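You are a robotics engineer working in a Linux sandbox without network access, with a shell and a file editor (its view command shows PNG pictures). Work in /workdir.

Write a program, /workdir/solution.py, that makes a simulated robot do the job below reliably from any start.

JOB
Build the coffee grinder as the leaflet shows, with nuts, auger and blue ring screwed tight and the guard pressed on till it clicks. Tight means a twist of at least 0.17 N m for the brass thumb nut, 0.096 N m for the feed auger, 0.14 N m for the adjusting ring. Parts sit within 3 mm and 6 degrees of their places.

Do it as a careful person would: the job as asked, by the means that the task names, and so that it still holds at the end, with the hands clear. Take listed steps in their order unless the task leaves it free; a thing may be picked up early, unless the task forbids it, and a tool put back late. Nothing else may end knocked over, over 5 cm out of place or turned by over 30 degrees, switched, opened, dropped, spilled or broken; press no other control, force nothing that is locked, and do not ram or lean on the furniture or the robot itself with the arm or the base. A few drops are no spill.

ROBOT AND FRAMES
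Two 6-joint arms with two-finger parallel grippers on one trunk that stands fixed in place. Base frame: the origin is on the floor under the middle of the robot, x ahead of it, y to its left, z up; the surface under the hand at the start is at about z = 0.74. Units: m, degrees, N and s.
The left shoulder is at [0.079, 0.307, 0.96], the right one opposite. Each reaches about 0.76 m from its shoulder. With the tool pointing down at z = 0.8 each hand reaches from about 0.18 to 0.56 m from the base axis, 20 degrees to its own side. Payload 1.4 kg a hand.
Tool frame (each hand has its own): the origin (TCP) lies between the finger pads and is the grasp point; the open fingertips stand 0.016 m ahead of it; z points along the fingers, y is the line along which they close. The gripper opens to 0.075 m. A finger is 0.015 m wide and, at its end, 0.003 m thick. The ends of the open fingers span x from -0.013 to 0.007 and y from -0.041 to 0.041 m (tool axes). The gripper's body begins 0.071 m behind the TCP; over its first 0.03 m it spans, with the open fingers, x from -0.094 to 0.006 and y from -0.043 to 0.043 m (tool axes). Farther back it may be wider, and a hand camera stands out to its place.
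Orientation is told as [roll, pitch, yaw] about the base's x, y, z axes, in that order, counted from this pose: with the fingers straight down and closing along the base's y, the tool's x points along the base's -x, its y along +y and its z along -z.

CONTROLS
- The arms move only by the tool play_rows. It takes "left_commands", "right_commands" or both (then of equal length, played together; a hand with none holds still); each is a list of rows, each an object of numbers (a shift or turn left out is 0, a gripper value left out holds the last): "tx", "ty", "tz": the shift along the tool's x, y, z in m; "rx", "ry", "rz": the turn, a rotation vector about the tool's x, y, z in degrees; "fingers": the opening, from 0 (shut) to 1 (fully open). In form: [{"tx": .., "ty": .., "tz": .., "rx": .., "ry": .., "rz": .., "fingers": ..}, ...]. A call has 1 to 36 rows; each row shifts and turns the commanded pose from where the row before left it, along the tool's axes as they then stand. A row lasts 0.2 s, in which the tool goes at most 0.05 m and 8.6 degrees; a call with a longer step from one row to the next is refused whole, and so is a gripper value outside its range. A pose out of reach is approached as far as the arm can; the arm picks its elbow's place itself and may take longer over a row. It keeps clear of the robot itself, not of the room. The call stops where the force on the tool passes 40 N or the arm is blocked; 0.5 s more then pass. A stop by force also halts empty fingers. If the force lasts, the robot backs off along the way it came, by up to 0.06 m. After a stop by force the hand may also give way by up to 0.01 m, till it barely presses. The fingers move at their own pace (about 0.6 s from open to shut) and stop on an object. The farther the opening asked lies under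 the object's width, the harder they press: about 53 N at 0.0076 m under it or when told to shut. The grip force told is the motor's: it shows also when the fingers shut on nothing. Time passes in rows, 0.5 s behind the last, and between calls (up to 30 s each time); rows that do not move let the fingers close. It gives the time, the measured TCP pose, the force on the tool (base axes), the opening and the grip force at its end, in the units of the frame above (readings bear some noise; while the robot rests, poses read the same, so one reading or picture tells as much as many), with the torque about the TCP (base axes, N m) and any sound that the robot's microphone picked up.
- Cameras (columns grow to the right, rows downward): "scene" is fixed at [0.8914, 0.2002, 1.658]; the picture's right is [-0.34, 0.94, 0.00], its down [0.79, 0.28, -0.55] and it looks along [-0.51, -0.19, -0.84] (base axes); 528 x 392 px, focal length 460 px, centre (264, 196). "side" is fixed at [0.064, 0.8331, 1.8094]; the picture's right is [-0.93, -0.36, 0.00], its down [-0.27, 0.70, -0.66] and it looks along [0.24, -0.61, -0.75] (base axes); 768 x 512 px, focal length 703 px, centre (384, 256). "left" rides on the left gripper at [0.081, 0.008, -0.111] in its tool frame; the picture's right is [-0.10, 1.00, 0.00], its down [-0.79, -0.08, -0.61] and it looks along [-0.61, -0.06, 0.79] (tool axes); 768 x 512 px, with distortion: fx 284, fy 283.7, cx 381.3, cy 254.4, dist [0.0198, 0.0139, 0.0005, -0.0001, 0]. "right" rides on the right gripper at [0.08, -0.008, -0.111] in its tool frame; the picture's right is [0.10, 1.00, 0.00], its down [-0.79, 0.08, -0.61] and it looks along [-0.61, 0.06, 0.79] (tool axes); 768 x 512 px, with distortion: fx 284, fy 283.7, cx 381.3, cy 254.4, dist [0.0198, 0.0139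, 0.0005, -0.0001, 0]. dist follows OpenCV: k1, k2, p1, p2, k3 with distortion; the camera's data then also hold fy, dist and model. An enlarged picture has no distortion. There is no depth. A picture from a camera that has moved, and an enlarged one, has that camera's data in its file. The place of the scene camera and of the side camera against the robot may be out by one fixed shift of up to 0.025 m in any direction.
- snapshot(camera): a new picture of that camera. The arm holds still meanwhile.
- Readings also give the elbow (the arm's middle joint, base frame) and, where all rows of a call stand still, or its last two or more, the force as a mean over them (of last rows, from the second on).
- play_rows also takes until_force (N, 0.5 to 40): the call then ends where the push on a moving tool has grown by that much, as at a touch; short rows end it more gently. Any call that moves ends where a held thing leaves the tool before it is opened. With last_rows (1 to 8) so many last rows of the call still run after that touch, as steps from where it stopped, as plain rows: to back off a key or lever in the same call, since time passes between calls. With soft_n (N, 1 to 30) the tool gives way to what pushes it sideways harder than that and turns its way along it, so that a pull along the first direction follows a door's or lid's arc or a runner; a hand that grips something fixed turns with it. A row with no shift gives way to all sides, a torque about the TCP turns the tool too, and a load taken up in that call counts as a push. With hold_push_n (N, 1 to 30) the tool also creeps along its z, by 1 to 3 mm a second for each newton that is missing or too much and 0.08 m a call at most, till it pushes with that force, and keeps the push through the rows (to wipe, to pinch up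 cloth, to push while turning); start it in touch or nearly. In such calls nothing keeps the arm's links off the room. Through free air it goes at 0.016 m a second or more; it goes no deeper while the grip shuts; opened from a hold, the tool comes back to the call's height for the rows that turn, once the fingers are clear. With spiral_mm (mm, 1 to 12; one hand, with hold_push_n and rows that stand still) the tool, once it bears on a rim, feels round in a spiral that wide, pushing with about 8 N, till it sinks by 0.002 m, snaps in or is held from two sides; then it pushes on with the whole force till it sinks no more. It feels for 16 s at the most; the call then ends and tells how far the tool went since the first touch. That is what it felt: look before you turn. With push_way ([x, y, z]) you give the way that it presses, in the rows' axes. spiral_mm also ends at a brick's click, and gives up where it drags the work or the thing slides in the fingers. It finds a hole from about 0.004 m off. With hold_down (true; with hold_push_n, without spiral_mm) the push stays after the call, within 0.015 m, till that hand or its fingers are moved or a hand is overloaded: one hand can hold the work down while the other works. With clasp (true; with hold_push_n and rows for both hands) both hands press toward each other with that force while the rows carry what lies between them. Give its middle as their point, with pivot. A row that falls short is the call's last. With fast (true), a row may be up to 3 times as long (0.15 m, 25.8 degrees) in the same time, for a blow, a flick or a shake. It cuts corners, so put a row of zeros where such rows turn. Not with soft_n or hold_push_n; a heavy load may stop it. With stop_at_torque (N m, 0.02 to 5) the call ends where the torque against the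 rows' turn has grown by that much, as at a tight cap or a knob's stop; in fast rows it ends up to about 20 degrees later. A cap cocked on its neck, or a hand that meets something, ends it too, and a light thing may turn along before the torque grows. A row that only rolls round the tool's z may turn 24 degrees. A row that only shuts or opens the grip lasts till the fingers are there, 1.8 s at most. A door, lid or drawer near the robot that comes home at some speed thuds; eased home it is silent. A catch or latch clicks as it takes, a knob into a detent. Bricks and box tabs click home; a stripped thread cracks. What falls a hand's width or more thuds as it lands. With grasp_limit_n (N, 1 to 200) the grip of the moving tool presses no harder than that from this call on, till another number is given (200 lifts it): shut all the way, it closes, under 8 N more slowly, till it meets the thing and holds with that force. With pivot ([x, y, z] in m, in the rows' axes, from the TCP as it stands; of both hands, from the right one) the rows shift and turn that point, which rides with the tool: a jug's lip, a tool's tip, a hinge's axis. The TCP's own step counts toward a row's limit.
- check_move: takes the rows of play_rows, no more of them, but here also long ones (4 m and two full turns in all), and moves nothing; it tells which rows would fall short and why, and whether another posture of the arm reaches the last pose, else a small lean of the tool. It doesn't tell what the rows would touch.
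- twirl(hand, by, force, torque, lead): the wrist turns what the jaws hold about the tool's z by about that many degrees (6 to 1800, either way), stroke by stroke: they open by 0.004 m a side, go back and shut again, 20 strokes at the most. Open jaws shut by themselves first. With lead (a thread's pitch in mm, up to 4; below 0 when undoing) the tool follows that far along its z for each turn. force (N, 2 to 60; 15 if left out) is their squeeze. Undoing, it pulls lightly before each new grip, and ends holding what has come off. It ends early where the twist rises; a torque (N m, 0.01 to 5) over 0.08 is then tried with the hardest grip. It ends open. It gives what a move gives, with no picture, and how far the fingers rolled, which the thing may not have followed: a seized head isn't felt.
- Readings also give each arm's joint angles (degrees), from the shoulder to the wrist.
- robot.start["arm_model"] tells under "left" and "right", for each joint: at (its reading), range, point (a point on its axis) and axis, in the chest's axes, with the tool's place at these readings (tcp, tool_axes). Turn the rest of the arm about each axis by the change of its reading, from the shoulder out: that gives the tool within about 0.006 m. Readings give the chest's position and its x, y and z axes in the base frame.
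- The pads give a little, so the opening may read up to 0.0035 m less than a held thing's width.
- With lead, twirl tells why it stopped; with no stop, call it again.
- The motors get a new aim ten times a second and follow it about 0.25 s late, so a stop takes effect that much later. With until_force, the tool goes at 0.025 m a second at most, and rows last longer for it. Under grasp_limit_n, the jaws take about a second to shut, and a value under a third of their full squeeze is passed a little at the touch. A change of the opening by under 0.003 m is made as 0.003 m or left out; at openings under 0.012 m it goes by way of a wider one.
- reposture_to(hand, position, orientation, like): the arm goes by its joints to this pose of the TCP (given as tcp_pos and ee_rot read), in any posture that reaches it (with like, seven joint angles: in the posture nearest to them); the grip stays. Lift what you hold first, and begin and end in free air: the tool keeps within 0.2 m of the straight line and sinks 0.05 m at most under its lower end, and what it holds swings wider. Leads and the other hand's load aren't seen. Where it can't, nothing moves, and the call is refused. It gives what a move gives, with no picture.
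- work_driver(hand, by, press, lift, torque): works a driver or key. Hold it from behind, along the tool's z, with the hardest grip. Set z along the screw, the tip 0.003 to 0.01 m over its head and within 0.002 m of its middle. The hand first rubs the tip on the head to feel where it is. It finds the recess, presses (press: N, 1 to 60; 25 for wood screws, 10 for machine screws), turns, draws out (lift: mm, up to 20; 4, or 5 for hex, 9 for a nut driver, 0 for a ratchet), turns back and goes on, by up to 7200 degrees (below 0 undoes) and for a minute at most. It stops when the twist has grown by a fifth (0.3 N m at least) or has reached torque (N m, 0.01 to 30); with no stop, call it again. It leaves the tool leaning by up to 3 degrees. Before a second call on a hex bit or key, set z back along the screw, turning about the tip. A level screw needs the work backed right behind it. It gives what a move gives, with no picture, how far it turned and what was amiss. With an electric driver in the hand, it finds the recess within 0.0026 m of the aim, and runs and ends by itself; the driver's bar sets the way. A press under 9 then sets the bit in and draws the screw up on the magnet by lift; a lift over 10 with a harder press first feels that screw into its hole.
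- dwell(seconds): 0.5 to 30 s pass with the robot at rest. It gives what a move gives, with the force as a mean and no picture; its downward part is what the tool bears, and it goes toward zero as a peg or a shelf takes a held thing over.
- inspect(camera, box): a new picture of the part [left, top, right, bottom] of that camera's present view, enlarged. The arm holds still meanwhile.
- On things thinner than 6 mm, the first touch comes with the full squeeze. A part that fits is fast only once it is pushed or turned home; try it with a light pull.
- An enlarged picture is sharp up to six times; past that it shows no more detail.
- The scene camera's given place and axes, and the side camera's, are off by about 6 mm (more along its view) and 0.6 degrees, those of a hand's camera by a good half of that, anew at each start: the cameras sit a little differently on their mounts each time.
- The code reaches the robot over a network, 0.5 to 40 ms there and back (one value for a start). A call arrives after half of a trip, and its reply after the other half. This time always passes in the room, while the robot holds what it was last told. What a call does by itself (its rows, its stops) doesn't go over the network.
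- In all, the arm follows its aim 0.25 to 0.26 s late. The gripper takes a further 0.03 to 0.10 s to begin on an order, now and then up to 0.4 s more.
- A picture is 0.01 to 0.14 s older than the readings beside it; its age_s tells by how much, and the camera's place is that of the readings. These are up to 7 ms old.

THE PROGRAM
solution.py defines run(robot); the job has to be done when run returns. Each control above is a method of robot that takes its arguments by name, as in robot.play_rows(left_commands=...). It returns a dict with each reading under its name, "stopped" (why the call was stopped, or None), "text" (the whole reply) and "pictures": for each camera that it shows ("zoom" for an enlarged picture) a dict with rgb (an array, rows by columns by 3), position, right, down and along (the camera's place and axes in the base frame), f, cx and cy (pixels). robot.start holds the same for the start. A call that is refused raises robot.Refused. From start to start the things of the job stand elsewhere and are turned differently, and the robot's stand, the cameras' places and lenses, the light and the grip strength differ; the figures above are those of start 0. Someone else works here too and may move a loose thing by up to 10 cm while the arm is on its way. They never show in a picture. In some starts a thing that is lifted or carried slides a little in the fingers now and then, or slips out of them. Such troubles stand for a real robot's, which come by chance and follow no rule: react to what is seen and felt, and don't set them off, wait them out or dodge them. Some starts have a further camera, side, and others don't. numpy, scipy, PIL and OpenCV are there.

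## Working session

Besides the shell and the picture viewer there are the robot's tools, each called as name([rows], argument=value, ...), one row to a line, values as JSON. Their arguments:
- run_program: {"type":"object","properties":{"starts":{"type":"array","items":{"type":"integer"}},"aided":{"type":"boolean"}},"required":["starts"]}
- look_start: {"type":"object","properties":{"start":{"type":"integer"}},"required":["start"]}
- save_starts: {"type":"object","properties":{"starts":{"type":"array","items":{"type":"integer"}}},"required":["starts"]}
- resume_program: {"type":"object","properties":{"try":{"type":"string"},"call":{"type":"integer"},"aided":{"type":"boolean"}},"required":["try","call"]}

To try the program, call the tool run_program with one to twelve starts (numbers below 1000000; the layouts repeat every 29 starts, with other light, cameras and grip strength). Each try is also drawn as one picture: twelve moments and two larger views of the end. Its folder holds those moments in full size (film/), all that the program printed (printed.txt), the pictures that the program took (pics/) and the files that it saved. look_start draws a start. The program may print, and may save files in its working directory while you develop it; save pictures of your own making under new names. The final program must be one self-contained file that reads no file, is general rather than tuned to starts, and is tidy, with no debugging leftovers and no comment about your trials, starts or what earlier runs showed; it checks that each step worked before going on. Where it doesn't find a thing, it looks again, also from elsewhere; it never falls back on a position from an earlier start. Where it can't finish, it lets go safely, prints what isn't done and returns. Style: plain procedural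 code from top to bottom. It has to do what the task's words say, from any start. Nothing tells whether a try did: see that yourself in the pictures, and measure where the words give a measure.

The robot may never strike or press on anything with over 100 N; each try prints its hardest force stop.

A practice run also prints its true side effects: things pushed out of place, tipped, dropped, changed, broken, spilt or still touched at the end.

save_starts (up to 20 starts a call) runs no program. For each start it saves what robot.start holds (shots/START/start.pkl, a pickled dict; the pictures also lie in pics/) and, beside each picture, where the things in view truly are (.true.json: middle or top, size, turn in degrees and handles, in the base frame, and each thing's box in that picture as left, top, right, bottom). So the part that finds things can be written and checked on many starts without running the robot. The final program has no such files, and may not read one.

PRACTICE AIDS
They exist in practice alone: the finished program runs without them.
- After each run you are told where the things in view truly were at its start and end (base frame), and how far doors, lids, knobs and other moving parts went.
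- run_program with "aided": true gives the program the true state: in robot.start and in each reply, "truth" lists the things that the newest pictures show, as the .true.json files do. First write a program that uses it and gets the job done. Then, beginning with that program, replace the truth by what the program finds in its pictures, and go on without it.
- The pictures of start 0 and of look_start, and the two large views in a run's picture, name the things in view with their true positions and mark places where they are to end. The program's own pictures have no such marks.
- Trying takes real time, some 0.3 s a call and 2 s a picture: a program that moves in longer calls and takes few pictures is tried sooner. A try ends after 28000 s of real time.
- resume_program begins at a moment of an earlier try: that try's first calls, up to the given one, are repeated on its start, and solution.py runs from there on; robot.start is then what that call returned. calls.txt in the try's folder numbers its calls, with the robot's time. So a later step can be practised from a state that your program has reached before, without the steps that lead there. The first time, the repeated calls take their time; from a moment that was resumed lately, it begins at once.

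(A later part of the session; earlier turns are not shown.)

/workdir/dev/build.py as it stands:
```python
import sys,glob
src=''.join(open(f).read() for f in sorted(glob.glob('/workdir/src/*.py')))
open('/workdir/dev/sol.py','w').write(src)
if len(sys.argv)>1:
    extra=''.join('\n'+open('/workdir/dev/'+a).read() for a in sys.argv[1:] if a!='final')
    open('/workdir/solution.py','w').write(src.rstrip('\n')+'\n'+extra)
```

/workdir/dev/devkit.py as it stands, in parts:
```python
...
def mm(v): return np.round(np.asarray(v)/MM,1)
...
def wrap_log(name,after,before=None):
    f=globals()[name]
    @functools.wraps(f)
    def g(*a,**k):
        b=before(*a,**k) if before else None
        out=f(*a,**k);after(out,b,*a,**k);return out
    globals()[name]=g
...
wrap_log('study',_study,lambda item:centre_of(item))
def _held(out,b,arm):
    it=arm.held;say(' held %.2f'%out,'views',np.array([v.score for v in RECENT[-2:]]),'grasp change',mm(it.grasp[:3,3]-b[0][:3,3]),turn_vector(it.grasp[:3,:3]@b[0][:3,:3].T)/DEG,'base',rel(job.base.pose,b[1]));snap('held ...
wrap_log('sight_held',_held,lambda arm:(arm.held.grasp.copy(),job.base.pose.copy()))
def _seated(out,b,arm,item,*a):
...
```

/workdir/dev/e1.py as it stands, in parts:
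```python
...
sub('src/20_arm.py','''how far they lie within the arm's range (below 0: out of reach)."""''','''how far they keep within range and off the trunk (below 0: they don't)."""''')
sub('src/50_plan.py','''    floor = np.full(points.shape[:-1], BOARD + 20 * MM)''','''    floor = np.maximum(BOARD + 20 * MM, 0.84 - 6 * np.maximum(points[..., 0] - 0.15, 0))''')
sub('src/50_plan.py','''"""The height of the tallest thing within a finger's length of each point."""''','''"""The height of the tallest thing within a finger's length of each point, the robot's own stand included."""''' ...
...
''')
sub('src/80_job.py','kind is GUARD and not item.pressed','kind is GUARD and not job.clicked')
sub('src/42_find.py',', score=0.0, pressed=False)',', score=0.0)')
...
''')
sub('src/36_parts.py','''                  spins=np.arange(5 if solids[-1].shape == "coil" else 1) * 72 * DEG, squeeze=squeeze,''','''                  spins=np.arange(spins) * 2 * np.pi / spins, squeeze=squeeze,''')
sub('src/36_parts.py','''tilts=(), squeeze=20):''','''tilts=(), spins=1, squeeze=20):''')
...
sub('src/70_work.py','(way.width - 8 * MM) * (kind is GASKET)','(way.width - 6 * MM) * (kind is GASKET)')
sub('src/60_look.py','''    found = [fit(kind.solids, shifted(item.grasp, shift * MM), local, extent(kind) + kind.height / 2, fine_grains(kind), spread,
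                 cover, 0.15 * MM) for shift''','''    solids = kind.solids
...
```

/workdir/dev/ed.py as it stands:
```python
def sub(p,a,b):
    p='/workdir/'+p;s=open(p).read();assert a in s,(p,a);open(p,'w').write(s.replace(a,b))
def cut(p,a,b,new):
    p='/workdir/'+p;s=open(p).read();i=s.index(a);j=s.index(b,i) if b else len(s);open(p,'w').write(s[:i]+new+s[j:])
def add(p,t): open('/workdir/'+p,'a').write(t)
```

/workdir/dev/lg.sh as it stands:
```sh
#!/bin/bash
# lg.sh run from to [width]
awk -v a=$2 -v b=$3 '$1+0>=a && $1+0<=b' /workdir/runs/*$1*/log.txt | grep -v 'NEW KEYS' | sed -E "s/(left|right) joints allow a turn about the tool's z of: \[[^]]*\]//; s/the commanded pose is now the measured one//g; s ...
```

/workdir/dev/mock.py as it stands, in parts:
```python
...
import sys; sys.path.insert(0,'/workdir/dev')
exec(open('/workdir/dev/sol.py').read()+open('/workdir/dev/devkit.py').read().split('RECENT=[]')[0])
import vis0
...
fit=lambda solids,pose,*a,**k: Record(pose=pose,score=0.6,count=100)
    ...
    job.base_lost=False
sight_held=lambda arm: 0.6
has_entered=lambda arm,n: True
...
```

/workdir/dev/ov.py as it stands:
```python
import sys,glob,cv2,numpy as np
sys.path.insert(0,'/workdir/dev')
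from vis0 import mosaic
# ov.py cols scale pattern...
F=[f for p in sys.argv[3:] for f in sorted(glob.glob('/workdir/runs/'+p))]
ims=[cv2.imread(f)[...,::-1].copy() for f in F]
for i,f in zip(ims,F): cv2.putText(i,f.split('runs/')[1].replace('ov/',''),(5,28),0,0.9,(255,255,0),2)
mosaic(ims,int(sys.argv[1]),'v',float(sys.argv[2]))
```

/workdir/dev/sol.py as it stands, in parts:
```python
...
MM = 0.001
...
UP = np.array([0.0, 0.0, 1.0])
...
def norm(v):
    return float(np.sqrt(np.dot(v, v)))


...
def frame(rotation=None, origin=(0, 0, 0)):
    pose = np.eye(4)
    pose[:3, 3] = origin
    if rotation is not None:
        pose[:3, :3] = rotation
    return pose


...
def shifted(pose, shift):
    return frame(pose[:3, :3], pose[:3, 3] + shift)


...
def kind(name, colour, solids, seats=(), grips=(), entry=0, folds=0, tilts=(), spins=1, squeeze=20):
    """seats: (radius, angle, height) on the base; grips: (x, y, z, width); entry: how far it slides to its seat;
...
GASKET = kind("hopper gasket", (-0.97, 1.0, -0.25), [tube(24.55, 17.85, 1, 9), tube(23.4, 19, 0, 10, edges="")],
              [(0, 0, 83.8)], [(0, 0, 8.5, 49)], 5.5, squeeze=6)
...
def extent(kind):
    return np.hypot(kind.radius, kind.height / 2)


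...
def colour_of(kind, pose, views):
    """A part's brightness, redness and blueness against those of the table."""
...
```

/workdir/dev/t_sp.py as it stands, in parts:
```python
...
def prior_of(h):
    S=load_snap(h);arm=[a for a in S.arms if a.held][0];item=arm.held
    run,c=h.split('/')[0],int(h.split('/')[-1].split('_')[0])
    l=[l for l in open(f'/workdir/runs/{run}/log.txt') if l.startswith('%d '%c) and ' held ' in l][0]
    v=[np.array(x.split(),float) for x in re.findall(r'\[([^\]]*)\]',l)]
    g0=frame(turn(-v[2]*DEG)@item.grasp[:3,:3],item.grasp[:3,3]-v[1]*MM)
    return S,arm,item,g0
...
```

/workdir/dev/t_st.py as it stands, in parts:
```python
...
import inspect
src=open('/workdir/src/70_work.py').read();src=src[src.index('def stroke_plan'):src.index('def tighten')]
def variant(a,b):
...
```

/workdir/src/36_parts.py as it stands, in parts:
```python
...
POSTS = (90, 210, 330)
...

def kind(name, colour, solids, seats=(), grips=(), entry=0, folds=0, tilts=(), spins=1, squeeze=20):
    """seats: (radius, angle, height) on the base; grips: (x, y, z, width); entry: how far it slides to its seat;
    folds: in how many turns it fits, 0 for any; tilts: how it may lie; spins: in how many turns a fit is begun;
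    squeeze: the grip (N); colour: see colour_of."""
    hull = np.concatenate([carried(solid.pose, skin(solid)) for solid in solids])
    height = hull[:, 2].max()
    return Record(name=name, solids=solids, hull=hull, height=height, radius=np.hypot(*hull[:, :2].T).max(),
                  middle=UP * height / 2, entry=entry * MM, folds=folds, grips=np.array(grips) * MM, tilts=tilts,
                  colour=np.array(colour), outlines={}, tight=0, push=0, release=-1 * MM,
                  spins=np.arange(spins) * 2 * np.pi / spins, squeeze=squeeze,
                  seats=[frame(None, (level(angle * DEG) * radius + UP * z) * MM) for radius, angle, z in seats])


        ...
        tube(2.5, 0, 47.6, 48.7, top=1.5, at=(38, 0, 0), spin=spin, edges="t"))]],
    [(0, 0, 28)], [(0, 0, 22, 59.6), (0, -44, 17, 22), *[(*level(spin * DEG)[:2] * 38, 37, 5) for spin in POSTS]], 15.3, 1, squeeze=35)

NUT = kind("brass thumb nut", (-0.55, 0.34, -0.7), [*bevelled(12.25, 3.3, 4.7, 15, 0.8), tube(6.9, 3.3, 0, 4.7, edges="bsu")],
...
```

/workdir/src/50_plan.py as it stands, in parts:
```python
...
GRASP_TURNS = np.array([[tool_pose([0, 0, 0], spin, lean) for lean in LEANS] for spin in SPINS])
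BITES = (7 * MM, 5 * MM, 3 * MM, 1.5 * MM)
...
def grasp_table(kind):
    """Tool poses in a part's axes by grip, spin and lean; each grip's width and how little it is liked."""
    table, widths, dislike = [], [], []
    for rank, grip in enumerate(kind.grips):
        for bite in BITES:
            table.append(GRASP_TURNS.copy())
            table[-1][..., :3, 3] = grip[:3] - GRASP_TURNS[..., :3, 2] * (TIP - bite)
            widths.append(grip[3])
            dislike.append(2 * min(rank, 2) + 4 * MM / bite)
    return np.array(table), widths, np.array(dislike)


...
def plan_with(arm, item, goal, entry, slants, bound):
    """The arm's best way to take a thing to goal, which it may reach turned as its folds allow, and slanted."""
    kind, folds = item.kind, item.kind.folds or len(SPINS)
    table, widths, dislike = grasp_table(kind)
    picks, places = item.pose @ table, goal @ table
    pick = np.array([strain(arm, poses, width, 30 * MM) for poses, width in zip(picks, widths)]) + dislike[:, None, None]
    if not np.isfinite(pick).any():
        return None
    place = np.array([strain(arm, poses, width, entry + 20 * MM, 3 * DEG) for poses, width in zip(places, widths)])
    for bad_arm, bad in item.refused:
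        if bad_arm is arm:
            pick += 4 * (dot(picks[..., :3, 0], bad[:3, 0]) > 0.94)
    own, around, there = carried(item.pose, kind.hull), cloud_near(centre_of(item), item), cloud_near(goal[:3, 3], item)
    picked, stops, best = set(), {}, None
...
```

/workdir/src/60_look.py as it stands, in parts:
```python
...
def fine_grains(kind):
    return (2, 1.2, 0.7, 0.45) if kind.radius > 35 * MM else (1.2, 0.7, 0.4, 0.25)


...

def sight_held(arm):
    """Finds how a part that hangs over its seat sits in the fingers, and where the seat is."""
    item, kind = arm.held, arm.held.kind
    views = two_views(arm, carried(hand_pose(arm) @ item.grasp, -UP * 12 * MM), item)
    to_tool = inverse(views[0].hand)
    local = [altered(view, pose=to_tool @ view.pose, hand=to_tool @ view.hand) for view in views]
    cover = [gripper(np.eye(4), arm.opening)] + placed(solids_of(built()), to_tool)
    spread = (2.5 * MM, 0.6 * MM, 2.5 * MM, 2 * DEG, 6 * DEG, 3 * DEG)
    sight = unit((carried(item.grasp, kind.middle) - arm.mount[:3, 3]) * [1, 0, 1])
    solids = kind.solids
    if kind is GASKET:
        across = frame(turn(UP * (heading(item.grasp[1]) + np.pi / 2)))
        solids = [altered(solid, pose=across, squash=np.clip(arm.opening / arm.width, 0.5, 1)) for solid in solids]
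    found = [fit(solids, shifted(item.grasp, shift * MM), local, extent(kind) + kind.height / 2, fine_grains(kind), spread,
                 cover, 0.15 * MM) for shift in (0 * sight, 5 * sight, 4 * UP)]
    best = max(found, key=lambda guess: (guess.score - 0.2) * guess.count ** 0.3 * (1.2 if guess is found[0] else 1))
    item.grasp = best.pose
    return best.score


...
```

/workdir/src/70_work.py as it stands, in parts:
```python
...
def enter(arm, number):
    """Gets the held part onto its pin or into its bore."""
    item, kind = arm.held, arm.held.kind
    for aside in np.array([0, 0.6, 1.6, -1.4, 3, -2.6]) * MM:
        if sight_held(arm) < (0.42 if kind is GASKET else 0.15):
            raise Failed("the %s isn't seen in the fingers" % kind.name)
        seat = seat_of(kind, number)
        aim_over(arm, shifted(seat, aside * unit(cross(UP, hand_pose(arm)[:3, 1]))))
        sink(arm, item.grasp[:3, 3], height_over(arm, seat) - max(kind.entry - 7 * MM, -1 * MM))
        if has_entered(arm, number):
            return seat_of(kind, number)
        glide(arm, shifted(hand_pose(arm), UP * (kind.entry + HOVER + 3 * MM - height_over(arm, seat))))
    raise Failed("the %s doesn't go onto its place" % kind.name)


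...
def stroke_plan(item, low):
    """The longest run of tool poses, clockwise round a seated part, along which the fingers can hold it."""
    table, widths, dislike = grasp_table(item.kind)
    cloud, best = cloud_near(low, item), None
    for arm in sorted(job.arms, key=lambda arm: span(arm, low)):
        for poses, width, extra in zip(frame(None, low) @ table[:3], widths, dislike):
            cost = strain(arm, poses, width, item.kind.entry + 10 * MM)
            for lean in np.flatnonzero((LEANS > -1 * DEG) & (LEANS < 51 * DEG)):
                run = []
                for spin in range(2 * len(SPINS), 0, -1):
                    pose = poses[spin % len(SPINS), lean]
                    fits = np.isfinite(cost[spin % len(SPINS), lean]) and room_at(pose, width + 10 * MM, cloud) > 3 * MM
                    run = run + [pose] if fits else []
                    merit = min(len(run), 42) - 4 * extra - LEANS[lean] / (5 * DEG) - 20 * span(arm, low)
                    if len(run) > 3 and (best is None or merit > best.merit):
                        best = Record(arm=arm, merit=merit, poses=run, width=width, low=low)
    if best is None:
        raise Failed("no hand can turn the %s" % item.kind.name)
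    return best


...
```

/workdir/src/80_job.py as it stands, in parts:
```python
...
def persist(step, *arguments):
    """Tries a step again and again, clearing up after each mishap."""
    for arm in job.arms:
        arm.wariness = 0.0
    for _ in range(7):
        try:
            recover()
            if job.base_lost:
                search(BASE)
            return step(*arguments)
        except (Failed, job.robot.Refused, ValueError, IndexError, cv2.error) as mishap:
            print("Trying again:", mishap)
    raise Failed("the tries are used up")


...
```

View /workdir/pics/v.png

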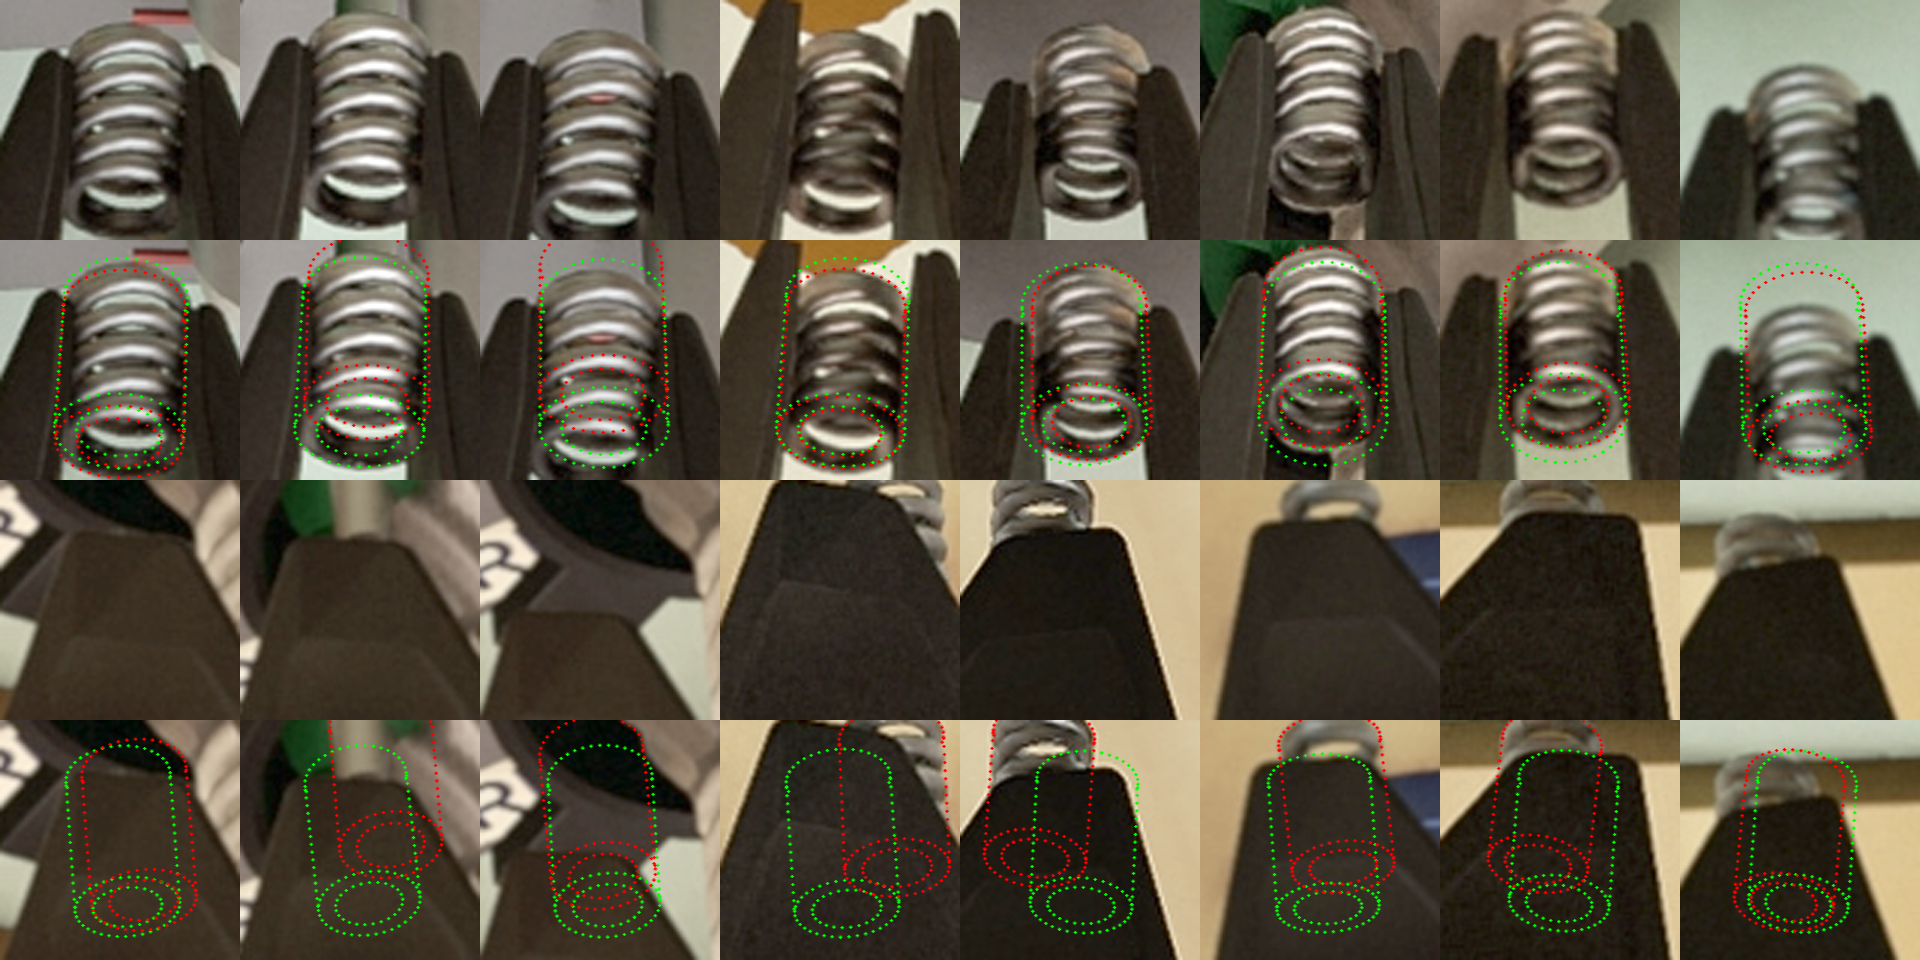

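```bash
cd /workdir/dev; python3 - <<'E'
from ed import *
sub('src/60_look.py','''def sight_held(arm):
    """Finds how a part that hangs over its seat sits in the fingers, and where the seat is."""
''','''def sight_held(arm, touched):
    """Finds how a part that hangs over its seat sits in the fingers, and where the seat is.
    It may have slid down on the way, or up where it has touched."""
''')
sub('src/60_look.py','''    found = [fit(solids, shifted(item.grasp, shift * MM), local, extent(kind) + kind.height / 2, fine_grains(kind), spread,
                 cover, 0.15 * MM) for shift in (0 * sight, 5 * sight, 4 * UP)]
''','''    found = [fit(solids, shifted(item.grasp, shift * MM), local, extent(kind) + kind.height / 2, fine_grains(kind), spread,
                 cover, 0.15 * MM) for shift in ((0 * UP, -3 * UP) if touched else (0 * UP, 5 * sight, 4 * UP))]
''')
sub('src/70_work.py','''    sight_held(arm)
    offset =''','''    sight_held(arm, True)
    offset =''')
sub('src/70_work.py','''    for aside in np.array([0, 0.6, 1.6, -1.4, 3, -2.6]) * MM:
        if sight_held(arm) < (0.42 if kind is GASKET else 0.15):
''','''    for attempt, aside in enumerate(np.array([0, 0.6, 1.6, -1.4, 3, -2.6]) * MM):
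        if sight_held(arm, attempt % 3 > 0) < (0.42 if kind is GASKET else 0.15):
''')
sub('dev/devkit.py','def _held(out,b,arm):','def _held(out,b,arm,*a):')
sub('dev/devkit.py',"wrap_log('sight_held',_held,lambda arm:","wrap_log('sight_held',_held,lambda arm,*a:")
sub('dev/mock.py','sight_held=lambda arm: 0.6','sight_held=lambda *a: 0.6')
sub('src/80_job.py','ValueError, IndexError, cv2.error)','ValueError, IndexError, ArithmeticError, cv2.error)')
E
python3 build.py; cat > t_sp5.py <<'E'
exec(open('t_sp.py').read().split("if __name__")[0])
for r in sorted(glob.glob('/workdir/runs/030_*')+glob.glob('/workdir/runs/029_*')):
    n=0
    for l in open(r+'/log.txt'):
        if ' take ' in l: n=0
        if ' held ' in l and 'views' in l:
            n+=1
            if n>1:
                h=r.split('/')[-1]+'/ov/%03d_held'%int(l.split()[0])
                S,arm,item,g0=prior_of(h);new=item.grasp.copy();two_views=lambda *a:S.views;item.grasp=g0.copy();sc=sight_held(arm,True)
                if norm((item.grasp-new)[:3,3])>1.2*MM: print(h,item.kind.name,n,'was',mm((new-g0)[:3,3]),l.split('held')[1][:5],'now',mm((item.grasp-g0)[:3,3]),'%.2f'%sc)
E
python3 t_sp5.py
```

```text
029_start134/ov/765_held short spring 2 was [-4.   0.1  3. ]  0.48 now [-1.  -0.   1.5] 0.38
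029_start142/ov/757_held short spring 6 was [-0.2  0.   0. ]  0.39 now [ 1.2  0.1 -1. ] 0.48
029_start144/ov/1480_held short spring 2 was [-1.5  0.2  2.5]  0.59 now [-0.2  0.   0.3] 0.55
030_start146/ov/811_held short spring 2 was [-1.3  0.4  5.5]  0.46 now [-0.2 -0.   0.6] 0.41
030_start146/ov/825_held short spring 4 was [ 1.6 -0.3  2.7]  0.40 now [-0.1  0.2  0.1] 0.38
030_start146/ov/835_held short spring 5 was [-0.1 -0.1 -0.4]  0.35 now [-0.9  0.3 -3. ] 0.42
030_start146/ov/862_held short spring 7 was [ 0.4 -0.2 -0.2]  0.37 now [-0.  -0.2 -3.9] 0.43
```

```bash
cd /workdir; dev/lg.sh 030_start148 97 168 170; dev/lg.sh 030_start151 128 185 170; rm -f pics/v.png; python3 dev/ov.py 2 0.6 '030_start148/ov/1[1-5]?_held_gch*.jpg' '030_start151/ov/1[3-6]?_held_gch*.jpg'
```

```text
103 study grinding chamber 0.64 moved [ 0.4 -0.4 -0.2] at [610.8 260.9 771.9] tilt 0
103 take grinding chamber l c4.1 [l19 r0 y-1]->[l20 r0 y4] stop 0 w22 g[-35. 4. 39.] to [379 40 793]
108 settle 0 moves from [-0.7 0.4 -2.3] to 0.8 [-0.7 0.4 -2.3] [0.13 0.21 0.09]
110 settle 1 moves from [1.7 0.3 1. ] to 0.8 [-0.5 0.1 1. ] [-0.04 0.22 0.56]
111 shut F [-1. -0.5 0.1] T [0.04 0.05 0 ] open 21.7 grip 35
116 held 0.31 views [0.79 0.62] grasp change [-0.5 -0.1 1.2] [-0.55 -0.46 0.94] base [-0.2 -0.2 0.3] tilt 0.1 spin -0.0
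124 settle 8 moves from [ 3.2 -4.7 -2.4] to 1.0 [ 0.8 0 0.5] [ 0.29 0.51 -0.09]
127 sink 11.5 went [-0.7 1.6 -6.2] F [-2.4 3.2 4.3] T [-0.24 -0.08 0 ] open 21.7 grip 35
130 held 0.32 views [0.79 0.6 ] grasp change [ 0.3 -0.8 -0.2] [-0.87 2.29 0.42] base [-0.3 -0.1 0.1] tilt 0.1 spin 0.1
130 entered False [-0.1 -1.1 14.1] entry 15.3
133 held 0.39 views [0.78 0.62] grasp change [-0.7 -1.2 -0.9] [ 0.31 -1.09 2.05] base [0.3 0.5 0.4] tilt 0.0 spin -0.0
141 settle 8 moves from [ 4. -1. -1.] to 1.2 [ 0.6 -0.3 0.4] [-1.95 -0.32 -0.24]
144 sink 11.6 went [-0.5 1.8 -5.5] F [-1. 0.9 4.3] T [-0.13 -0.08 -0.01] open 21.7 grip 36
147 held 0.59 views [0.78 0.61] grasp change [-0.7 -2.1 -0.6] [ 3.06 -1.42 2.35] base [ 0.2 -0.3 -0.3] tilt 0.1 spin -0.1
147 entered False [-0.1 -1.8 15.8] entry 15.3
150 held 0.61 views [0.76 0.62] grasp change [ 0 -0.1 -0.1] [ 0.03 0.32 0 ] base [0.1 0.2 0.1] tilt 0.1 spin 0.0
158 settle 8 moves from [ 3.2 -0.9 -0.8] to 2.0 [ 1. -0.2 -0.8] [ 0.05 -1.44 0.15]
160 sink 12.8 went [ -0.7 1.8 -12.9] F [ 0 -0.1 -0.8] T [-0.01 0.03 0.01] open 21.7 grip 35
160 entered True [-1.2 1.3 8.2] entry 15.3
163 let go at z 28.6 F [ 1.2 -1.2 -0.8] T [ 0.06 0 -0.02] open 21.7 grip 35
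167 seated grinding chamber h 0.4 sc 0.62 [0.6 0.52] [0.6 0.2 0.4] tilt 0.2 spin 0.3 
167 CHECKPOINT grinding chamber cpu 61
129 let go at z 17.9 F [-1.2 1. -0.1] T [-0.01 0.02 -0.01] open 19.0 grip 18
133 seated drive gear h 0.3 sc 0.66 [0.72 0.75] [ 0.1 -0.1 0.3] tilt 0.4 spin -0.0 
133 CHECKPOINT drive gear cpu 43
140 study grinding chamber 0.63 moved [1.8 0.3 0 ] at [642.5 263.2 772.2] tilt 0
140 take grinding chamber l c4.3 [l20 r0 y5]->[l19 r0 y-18] stop 0 w22 g[-35. -4. 39.] to [428 89 790]
145 settle 0 moves from [-0.4 0.4 -2. ] to 0.6 [-0.4 0.4 -2. ] [0.08 0.12 0.09]
146 settle 0 moves from [-0.2 0.4 0.1] to 0.2 [-0.2 0.4 0.1] [0.09 0.16 0.06]
147 shut F [-1. 0.6 1.6] T [-0.04 -0.02 0 ] open 21.7 grip 30
152 held 0.36 views [0.79 0.65] grasp change [-0.8 1. -0.4] [ 0.18 -0.08 -2.97] base [ 0.4 0.8 -0.5] tilt 0.2 spin -0.1
155 settle 3 moves from [ 3.3 -3.7 -4. ] to 0.9 [ 0.7 -0.7 2. ] [ 0.39 -0.87 -0.11]
157 sink 10.0 went [-1.4 0.8 -2.5] F [-2.6 0.9 4.5] T [-0.13 -0.09 -0.05] open 21.7 grip 30
160 held 0.65 views [0.77 0.63] grasp change [-0.3 2.5 0.6] [-1.73 -0.26 -1.31] base [-0.5 0.2 0.3] tilt 0.1 spin 0.1
160 entered False [ 1.8 1.3 15.6] entry 15.3
163 held 0.63 views [0.77 0.64] grasp change [0.1 0.1 0.1] [0 -0.29 0.03] base [0.3 0.3 0 ] tilt 0.1 spin -0.0
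167 settle 4 moves from [ 2.4 -3.6 -0.3] to 1.0 [0 0.3 1. ] [ 0.38 0.58 -0.02]
168 sink 11.0 went [ -2.6 1.5 -10 ] F [-0.6 -0.2 0.4] T [ 0.09 0.11 -0.01] open 21.7 grip 30
168 entered True [-1. 0.6 9.3] entry 15.3
171 let go at z 28.1 F [ 0.5 -0.5 2.2] T [ 0.03 -0.1 -0.03] open 21.7 grip 29
175 seated grinding chamber h 0.2 sc 0.64 [0.6 0.5] [-0.5 0.5 0.2] tilt 0.1 spin 0.0 
175 CHECKPOINT grinding chamber cpu 66
179 study brass thumb nut 0.55 moved [ 1.4 0.6 -0.4] at [ 464.8 -186.6 754.2] tilt 0
179 take brass thumb nut r c1.5 [l9 r0 y0]->[l10 r0 y0] stop 0 w24 g[ 2. 0 20.] to [400 9 789]
184 settle 0 moves from [-1. -0.3 -1.2] to 0.8 [-1. -0.3 -1.2] [-0.01 0.21 0.32]
185 settle 0 moves from [ 1.1 0.5 -0.1] to 0.6 [ 1.1 0.5 -0.1] [ 0.13 -0.22 0.21]
```

View /workdir/pics/v.png

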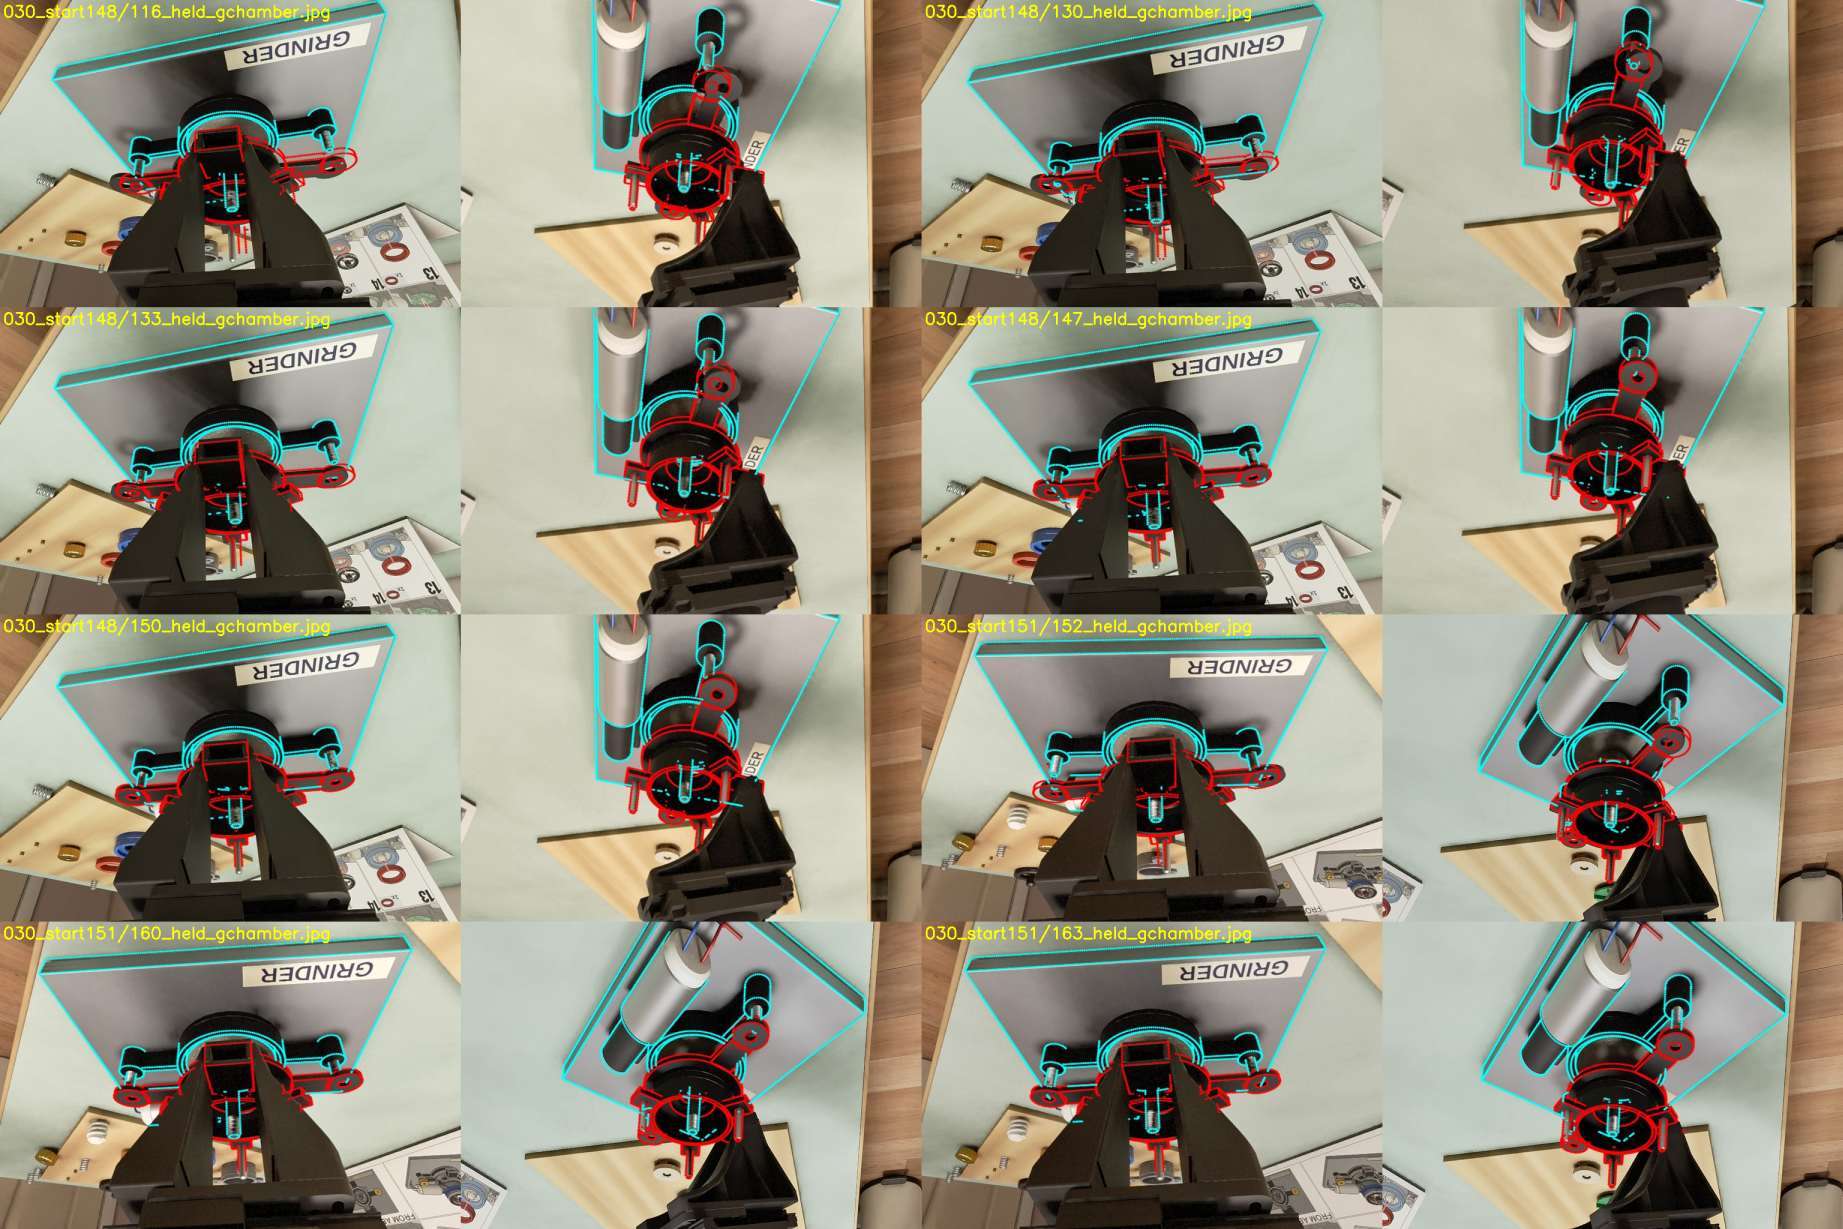

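```bash
cd /workdir/dev; python3 - <<'E'
from ed import *
sub('src/50_plan.py','''    """Tool poses in a part's axes by grip, spin and lean; each grip's width and how little it is liked."""
    table, widths, dislike = [], [], []
    for rank, grip in enumerate(kind.grips):
        for bite in BITES:
''','''    """Tool poses in a part's axes by grip, spin and lean, and how little each is liked; the grips' widths."""
    table, widths, dislike = [], [], []
    for rank, grip in enumerate(kind.grips):
        askew = np.abs(GRASP_TURNS[..., 1, 1]) * (rank in kind.flat_grips)
        for bite in BITES:
''')
sub('src/50_plan.py','dislike.append(2 * min(rank, 2) + 4 * MM / bite)','dislike.append(2 * min(rank, 2) + 4 * MM / bite + 30 * askew)')
sub('src/50_plan.py',' + dislike[:, None, None]',' + dislike')
sub('src/70_work.py','zip(frame(None, low) @ table[:3], widths, dislike):','zip(frame(None, low) @ table[:3], widths, dislike[:, 0, 0]):')
sub('src/36_parts.py','''def kind(name, colour, solids, seats=(), grips=(), entry=0, folds=0, tilts=(), spins=1, squeeze=20):
    """seats: (radius, angle, height) on the base; grips: (x, y, z, width); entry: how far it slides to its seat;
    folds: in how many turns it fits, 0 for any; tilts: how it may lie; spins: in how many turns a fit is begun;
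    squeeze: the grip (N); colour: see colour_of."""
''','''def kind(name, colour, solids, seats=(), grips=(), entry=0, folds=0, tilts=(), spins=1, squeeze=20, flat_grips=()):
    """seats: (radius, angle, height) on the base; grips: (x, y, z, width); entry: how far it slides to its seat;
    folds: in how many turns it fits, 0 for any; tilts: how it may lie; spins: in how many turns a fit is begun;
    squeeze: the grip (N); flat_grips: which of the grips are on flats across x; colour: see colour_of."""
''')
sub('src/36_parts.py','colour=np.array(colour), outlines={},','colour=np.array(colour), flat_grips=flat_grips, outlines={},')
sub('src/36_parts.py','''for spin in POSTS]], 15.3, 1, squeeze=35)''','''for spin in POSTS]],
    15.3, 1, squeeze=35, flat_grips=[1])''')
E
python3 build.py; (timeout 570 python3 mock.py 3 6 24 13 > /tmp/m1.txt 2>&1 &  NOCHECK=1 timeout 570 python3 mock.py 1 2 4 5 7 10 11 12 14 15 > /tmp/m2.txt 2>&1; wait); cat /tmp/m1.txt /tmp/m2.txt | cut -c1-200; grep -h chamber /tmp/mock{1,2,3,4,5,6,7,10,11,12,13,14,15,24}.txt
```

```text
3 ['base [510.  -4.] goal (array([392.,  12.]), np.float64(137.3))'] stagings 3 rows 2189 cpu 58 The grinder is built.
6 ['base [637.  57.] goal (array([436.,  56.]), np.float64(133.7))'] stagings 5 rows 2235 cpu 38 The grinder is built.
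     take  der base t0 l c8.8 [l39 r0 y-2]->[l39 r0 y8] stop 0 w8 g[35.  0. 51.]
24 ['base [519.   5.] goal (array([388.,   4.]), np.float64(135.6))'] stagings 1 rows 1917 cpu 23 The grinder is built.
13 ['base [464. 116.] goal None'] stagings 8 rows 2536 cpu 57 The grinder is built.
   NEAR -2.0 ground glide<take<g<fetch
   NEAR -2.0 ground set_fingers<take<g<fetch<fit_part
1 ['base [568.  41.] goal (array([436.,  52.]), np.float64(136.4))'] stagings 4 rows 2202 cpu 35 The grinder is built.
2 ['base [605. -14.] goal (array([436.,   0.]), np.float64(140.6))'] stagings 4 rows 2254 cpu 34 The grinder is built.
4 ['base [500.  62.] goal (array([396.,  48.]), np.float64(137.0))'] stagings 4 rows 2205 cpu 35 The grinder is built.
5 ['base [483.   6.] goal (array([388.,  16.]), np.float64(131.5))'] stagings 0 rows 1854 cpu 16 The grinder is built.
7 ['base [510.   4.] goal (array([388.,   8.]), np.float64(132.2))'] stagings 3 rows 2031 cpu 35 The grinder is built.
10 ['base [619. -20.] goal (array([440.,   4.]), np.float64(124.6))'] stagings 4 rows 2067 cpu 30 The grinder is built.
     take  der base t0 r c8.9 [l39 r0 y6]->[l39 r0 y-5] stop 0 w8 g[35.  0. 51.]
11 ['base [565.  43.] goal (array([396.,  60.]), np.float64(137.8))'] stagings 3 rows 2144 cpu 20 The grinder is built.
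12 ['base [612. -39.] goal (array([488., -36.]), np.float64(124.0))'] stagings 2 rows 1842 cpu 28 The grinder is built.
14 ['base [520.  92.] goal (array([388., 100.]), np.float64(139.5))'] stagings 4 rows 2145 cpu 24 The grinder is built.
15 ['base [556.  96.] goal (array([436., 100.]), np.float64(137.9))'] stagings 5 rows 2295 cpu 36 The grinder is built.
stage  chamber t0 l c3.7 [l20 r0 y1]->[l20 r0 y3] stop 0 w22 g[-36.   0.  40.]
take   chamber t0 l c2.2 [l4 r0 y3]->[l5 r0 y87] stop 0 w60 g[ 2. -0. 30.]
stage  chamber t0 l c9.3 [l20 r0 y31]->[l20 r0 y-90] stop 0 w5 g[-18. -19.  55.]
take   chamber t0 l c2.5 [l14 r0 y64]->[l14 r0 y15] stop 0 w60 g[ 6.  0. 30.]
take   chamber t0 l c3.5 [l19 r0 y3]->[l20 r0 y-2] stop 0 w22 g[-36.   0.  40.]
take   chamber t0 l c2.4 [l14 r0 y0]->[l14 r0 y-5] stop 0 w60 g[ 6.  0. 30.]
take   chamber t0 l c2.1 [l14 r0 y3]->[l14 r0 y-1] stop 0 w60 g[ 6.  0. 30.]
stage  chamber t0 l c5.7 [l14 r0 y1]->[l14 r0 y-79] stop 0 w22 g[-38.   0.  38.]
take   chamber t0 l c2.9 [l0 r0 y-73]->[l0 r0 y86] stop 0 w60 g[ 0.  0. 30.]
stage  chamber t0 l c2.1 [l14 r0 y6]->[l14 r0 y21] stop 0 w60 g[ 6.  0. 30.]
take   chamber t0 l c2.3 [l0 r0 y21]->[l0 r0 y95] stop 0 w60 g[ 0.  0. 30.]
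stage  chamber t0 l c5.4 [l20 r0 y7]->[l20 r0 y71] stop 0 w22 g[-36.   0.  40.]
take   chamber t0 l c4.2 [l10 r0 y-59]->[l10 r0 y-34] stop 0 w60 g[ 4. -0. 32.]
take   chamber t0 l c2.7 [l14 r0 y-1]->[l14 r0 y13] stop 0 w60 g[ 6.  0. 30.]
take   chamber t0 l c5.4 [l25 r0 y10]->[l25 r0 y-5] stop 0 w22 g[-33.   0.  43.]
stage  chamber t0 l c3.0 [l0 r0 y-97]->[l0 r0 y-31] stop 0 w60 g[ 0.  0. 30.]
take   chamber t0 l c1.8 [l4 r0 y-31]->[l4 r0 y-67] stop 0 w60 g[ 2. -0. 30.]
take   chamber t0 l c2.0 [l14 r0 y-4]->[l14 r0 y-11] stop 0 w60 g[ 6.  0. 30.]
stage  chamber t0 l c16.4 [l35 r0 y46]->[l35 r0 y-70] stop 0 w5 g[-1. 27. 54.]
take   chamber t0 l c4.4 [l20 r0 y39]->[l20 r0 y-16] stop 0 w22 g[-36.   0.  40.]
take   chamber t0 l c1.3 [l10 r0 y7]->[l10 r0 y0] stop 0 w60 g[ 4. -0. 30.]
```

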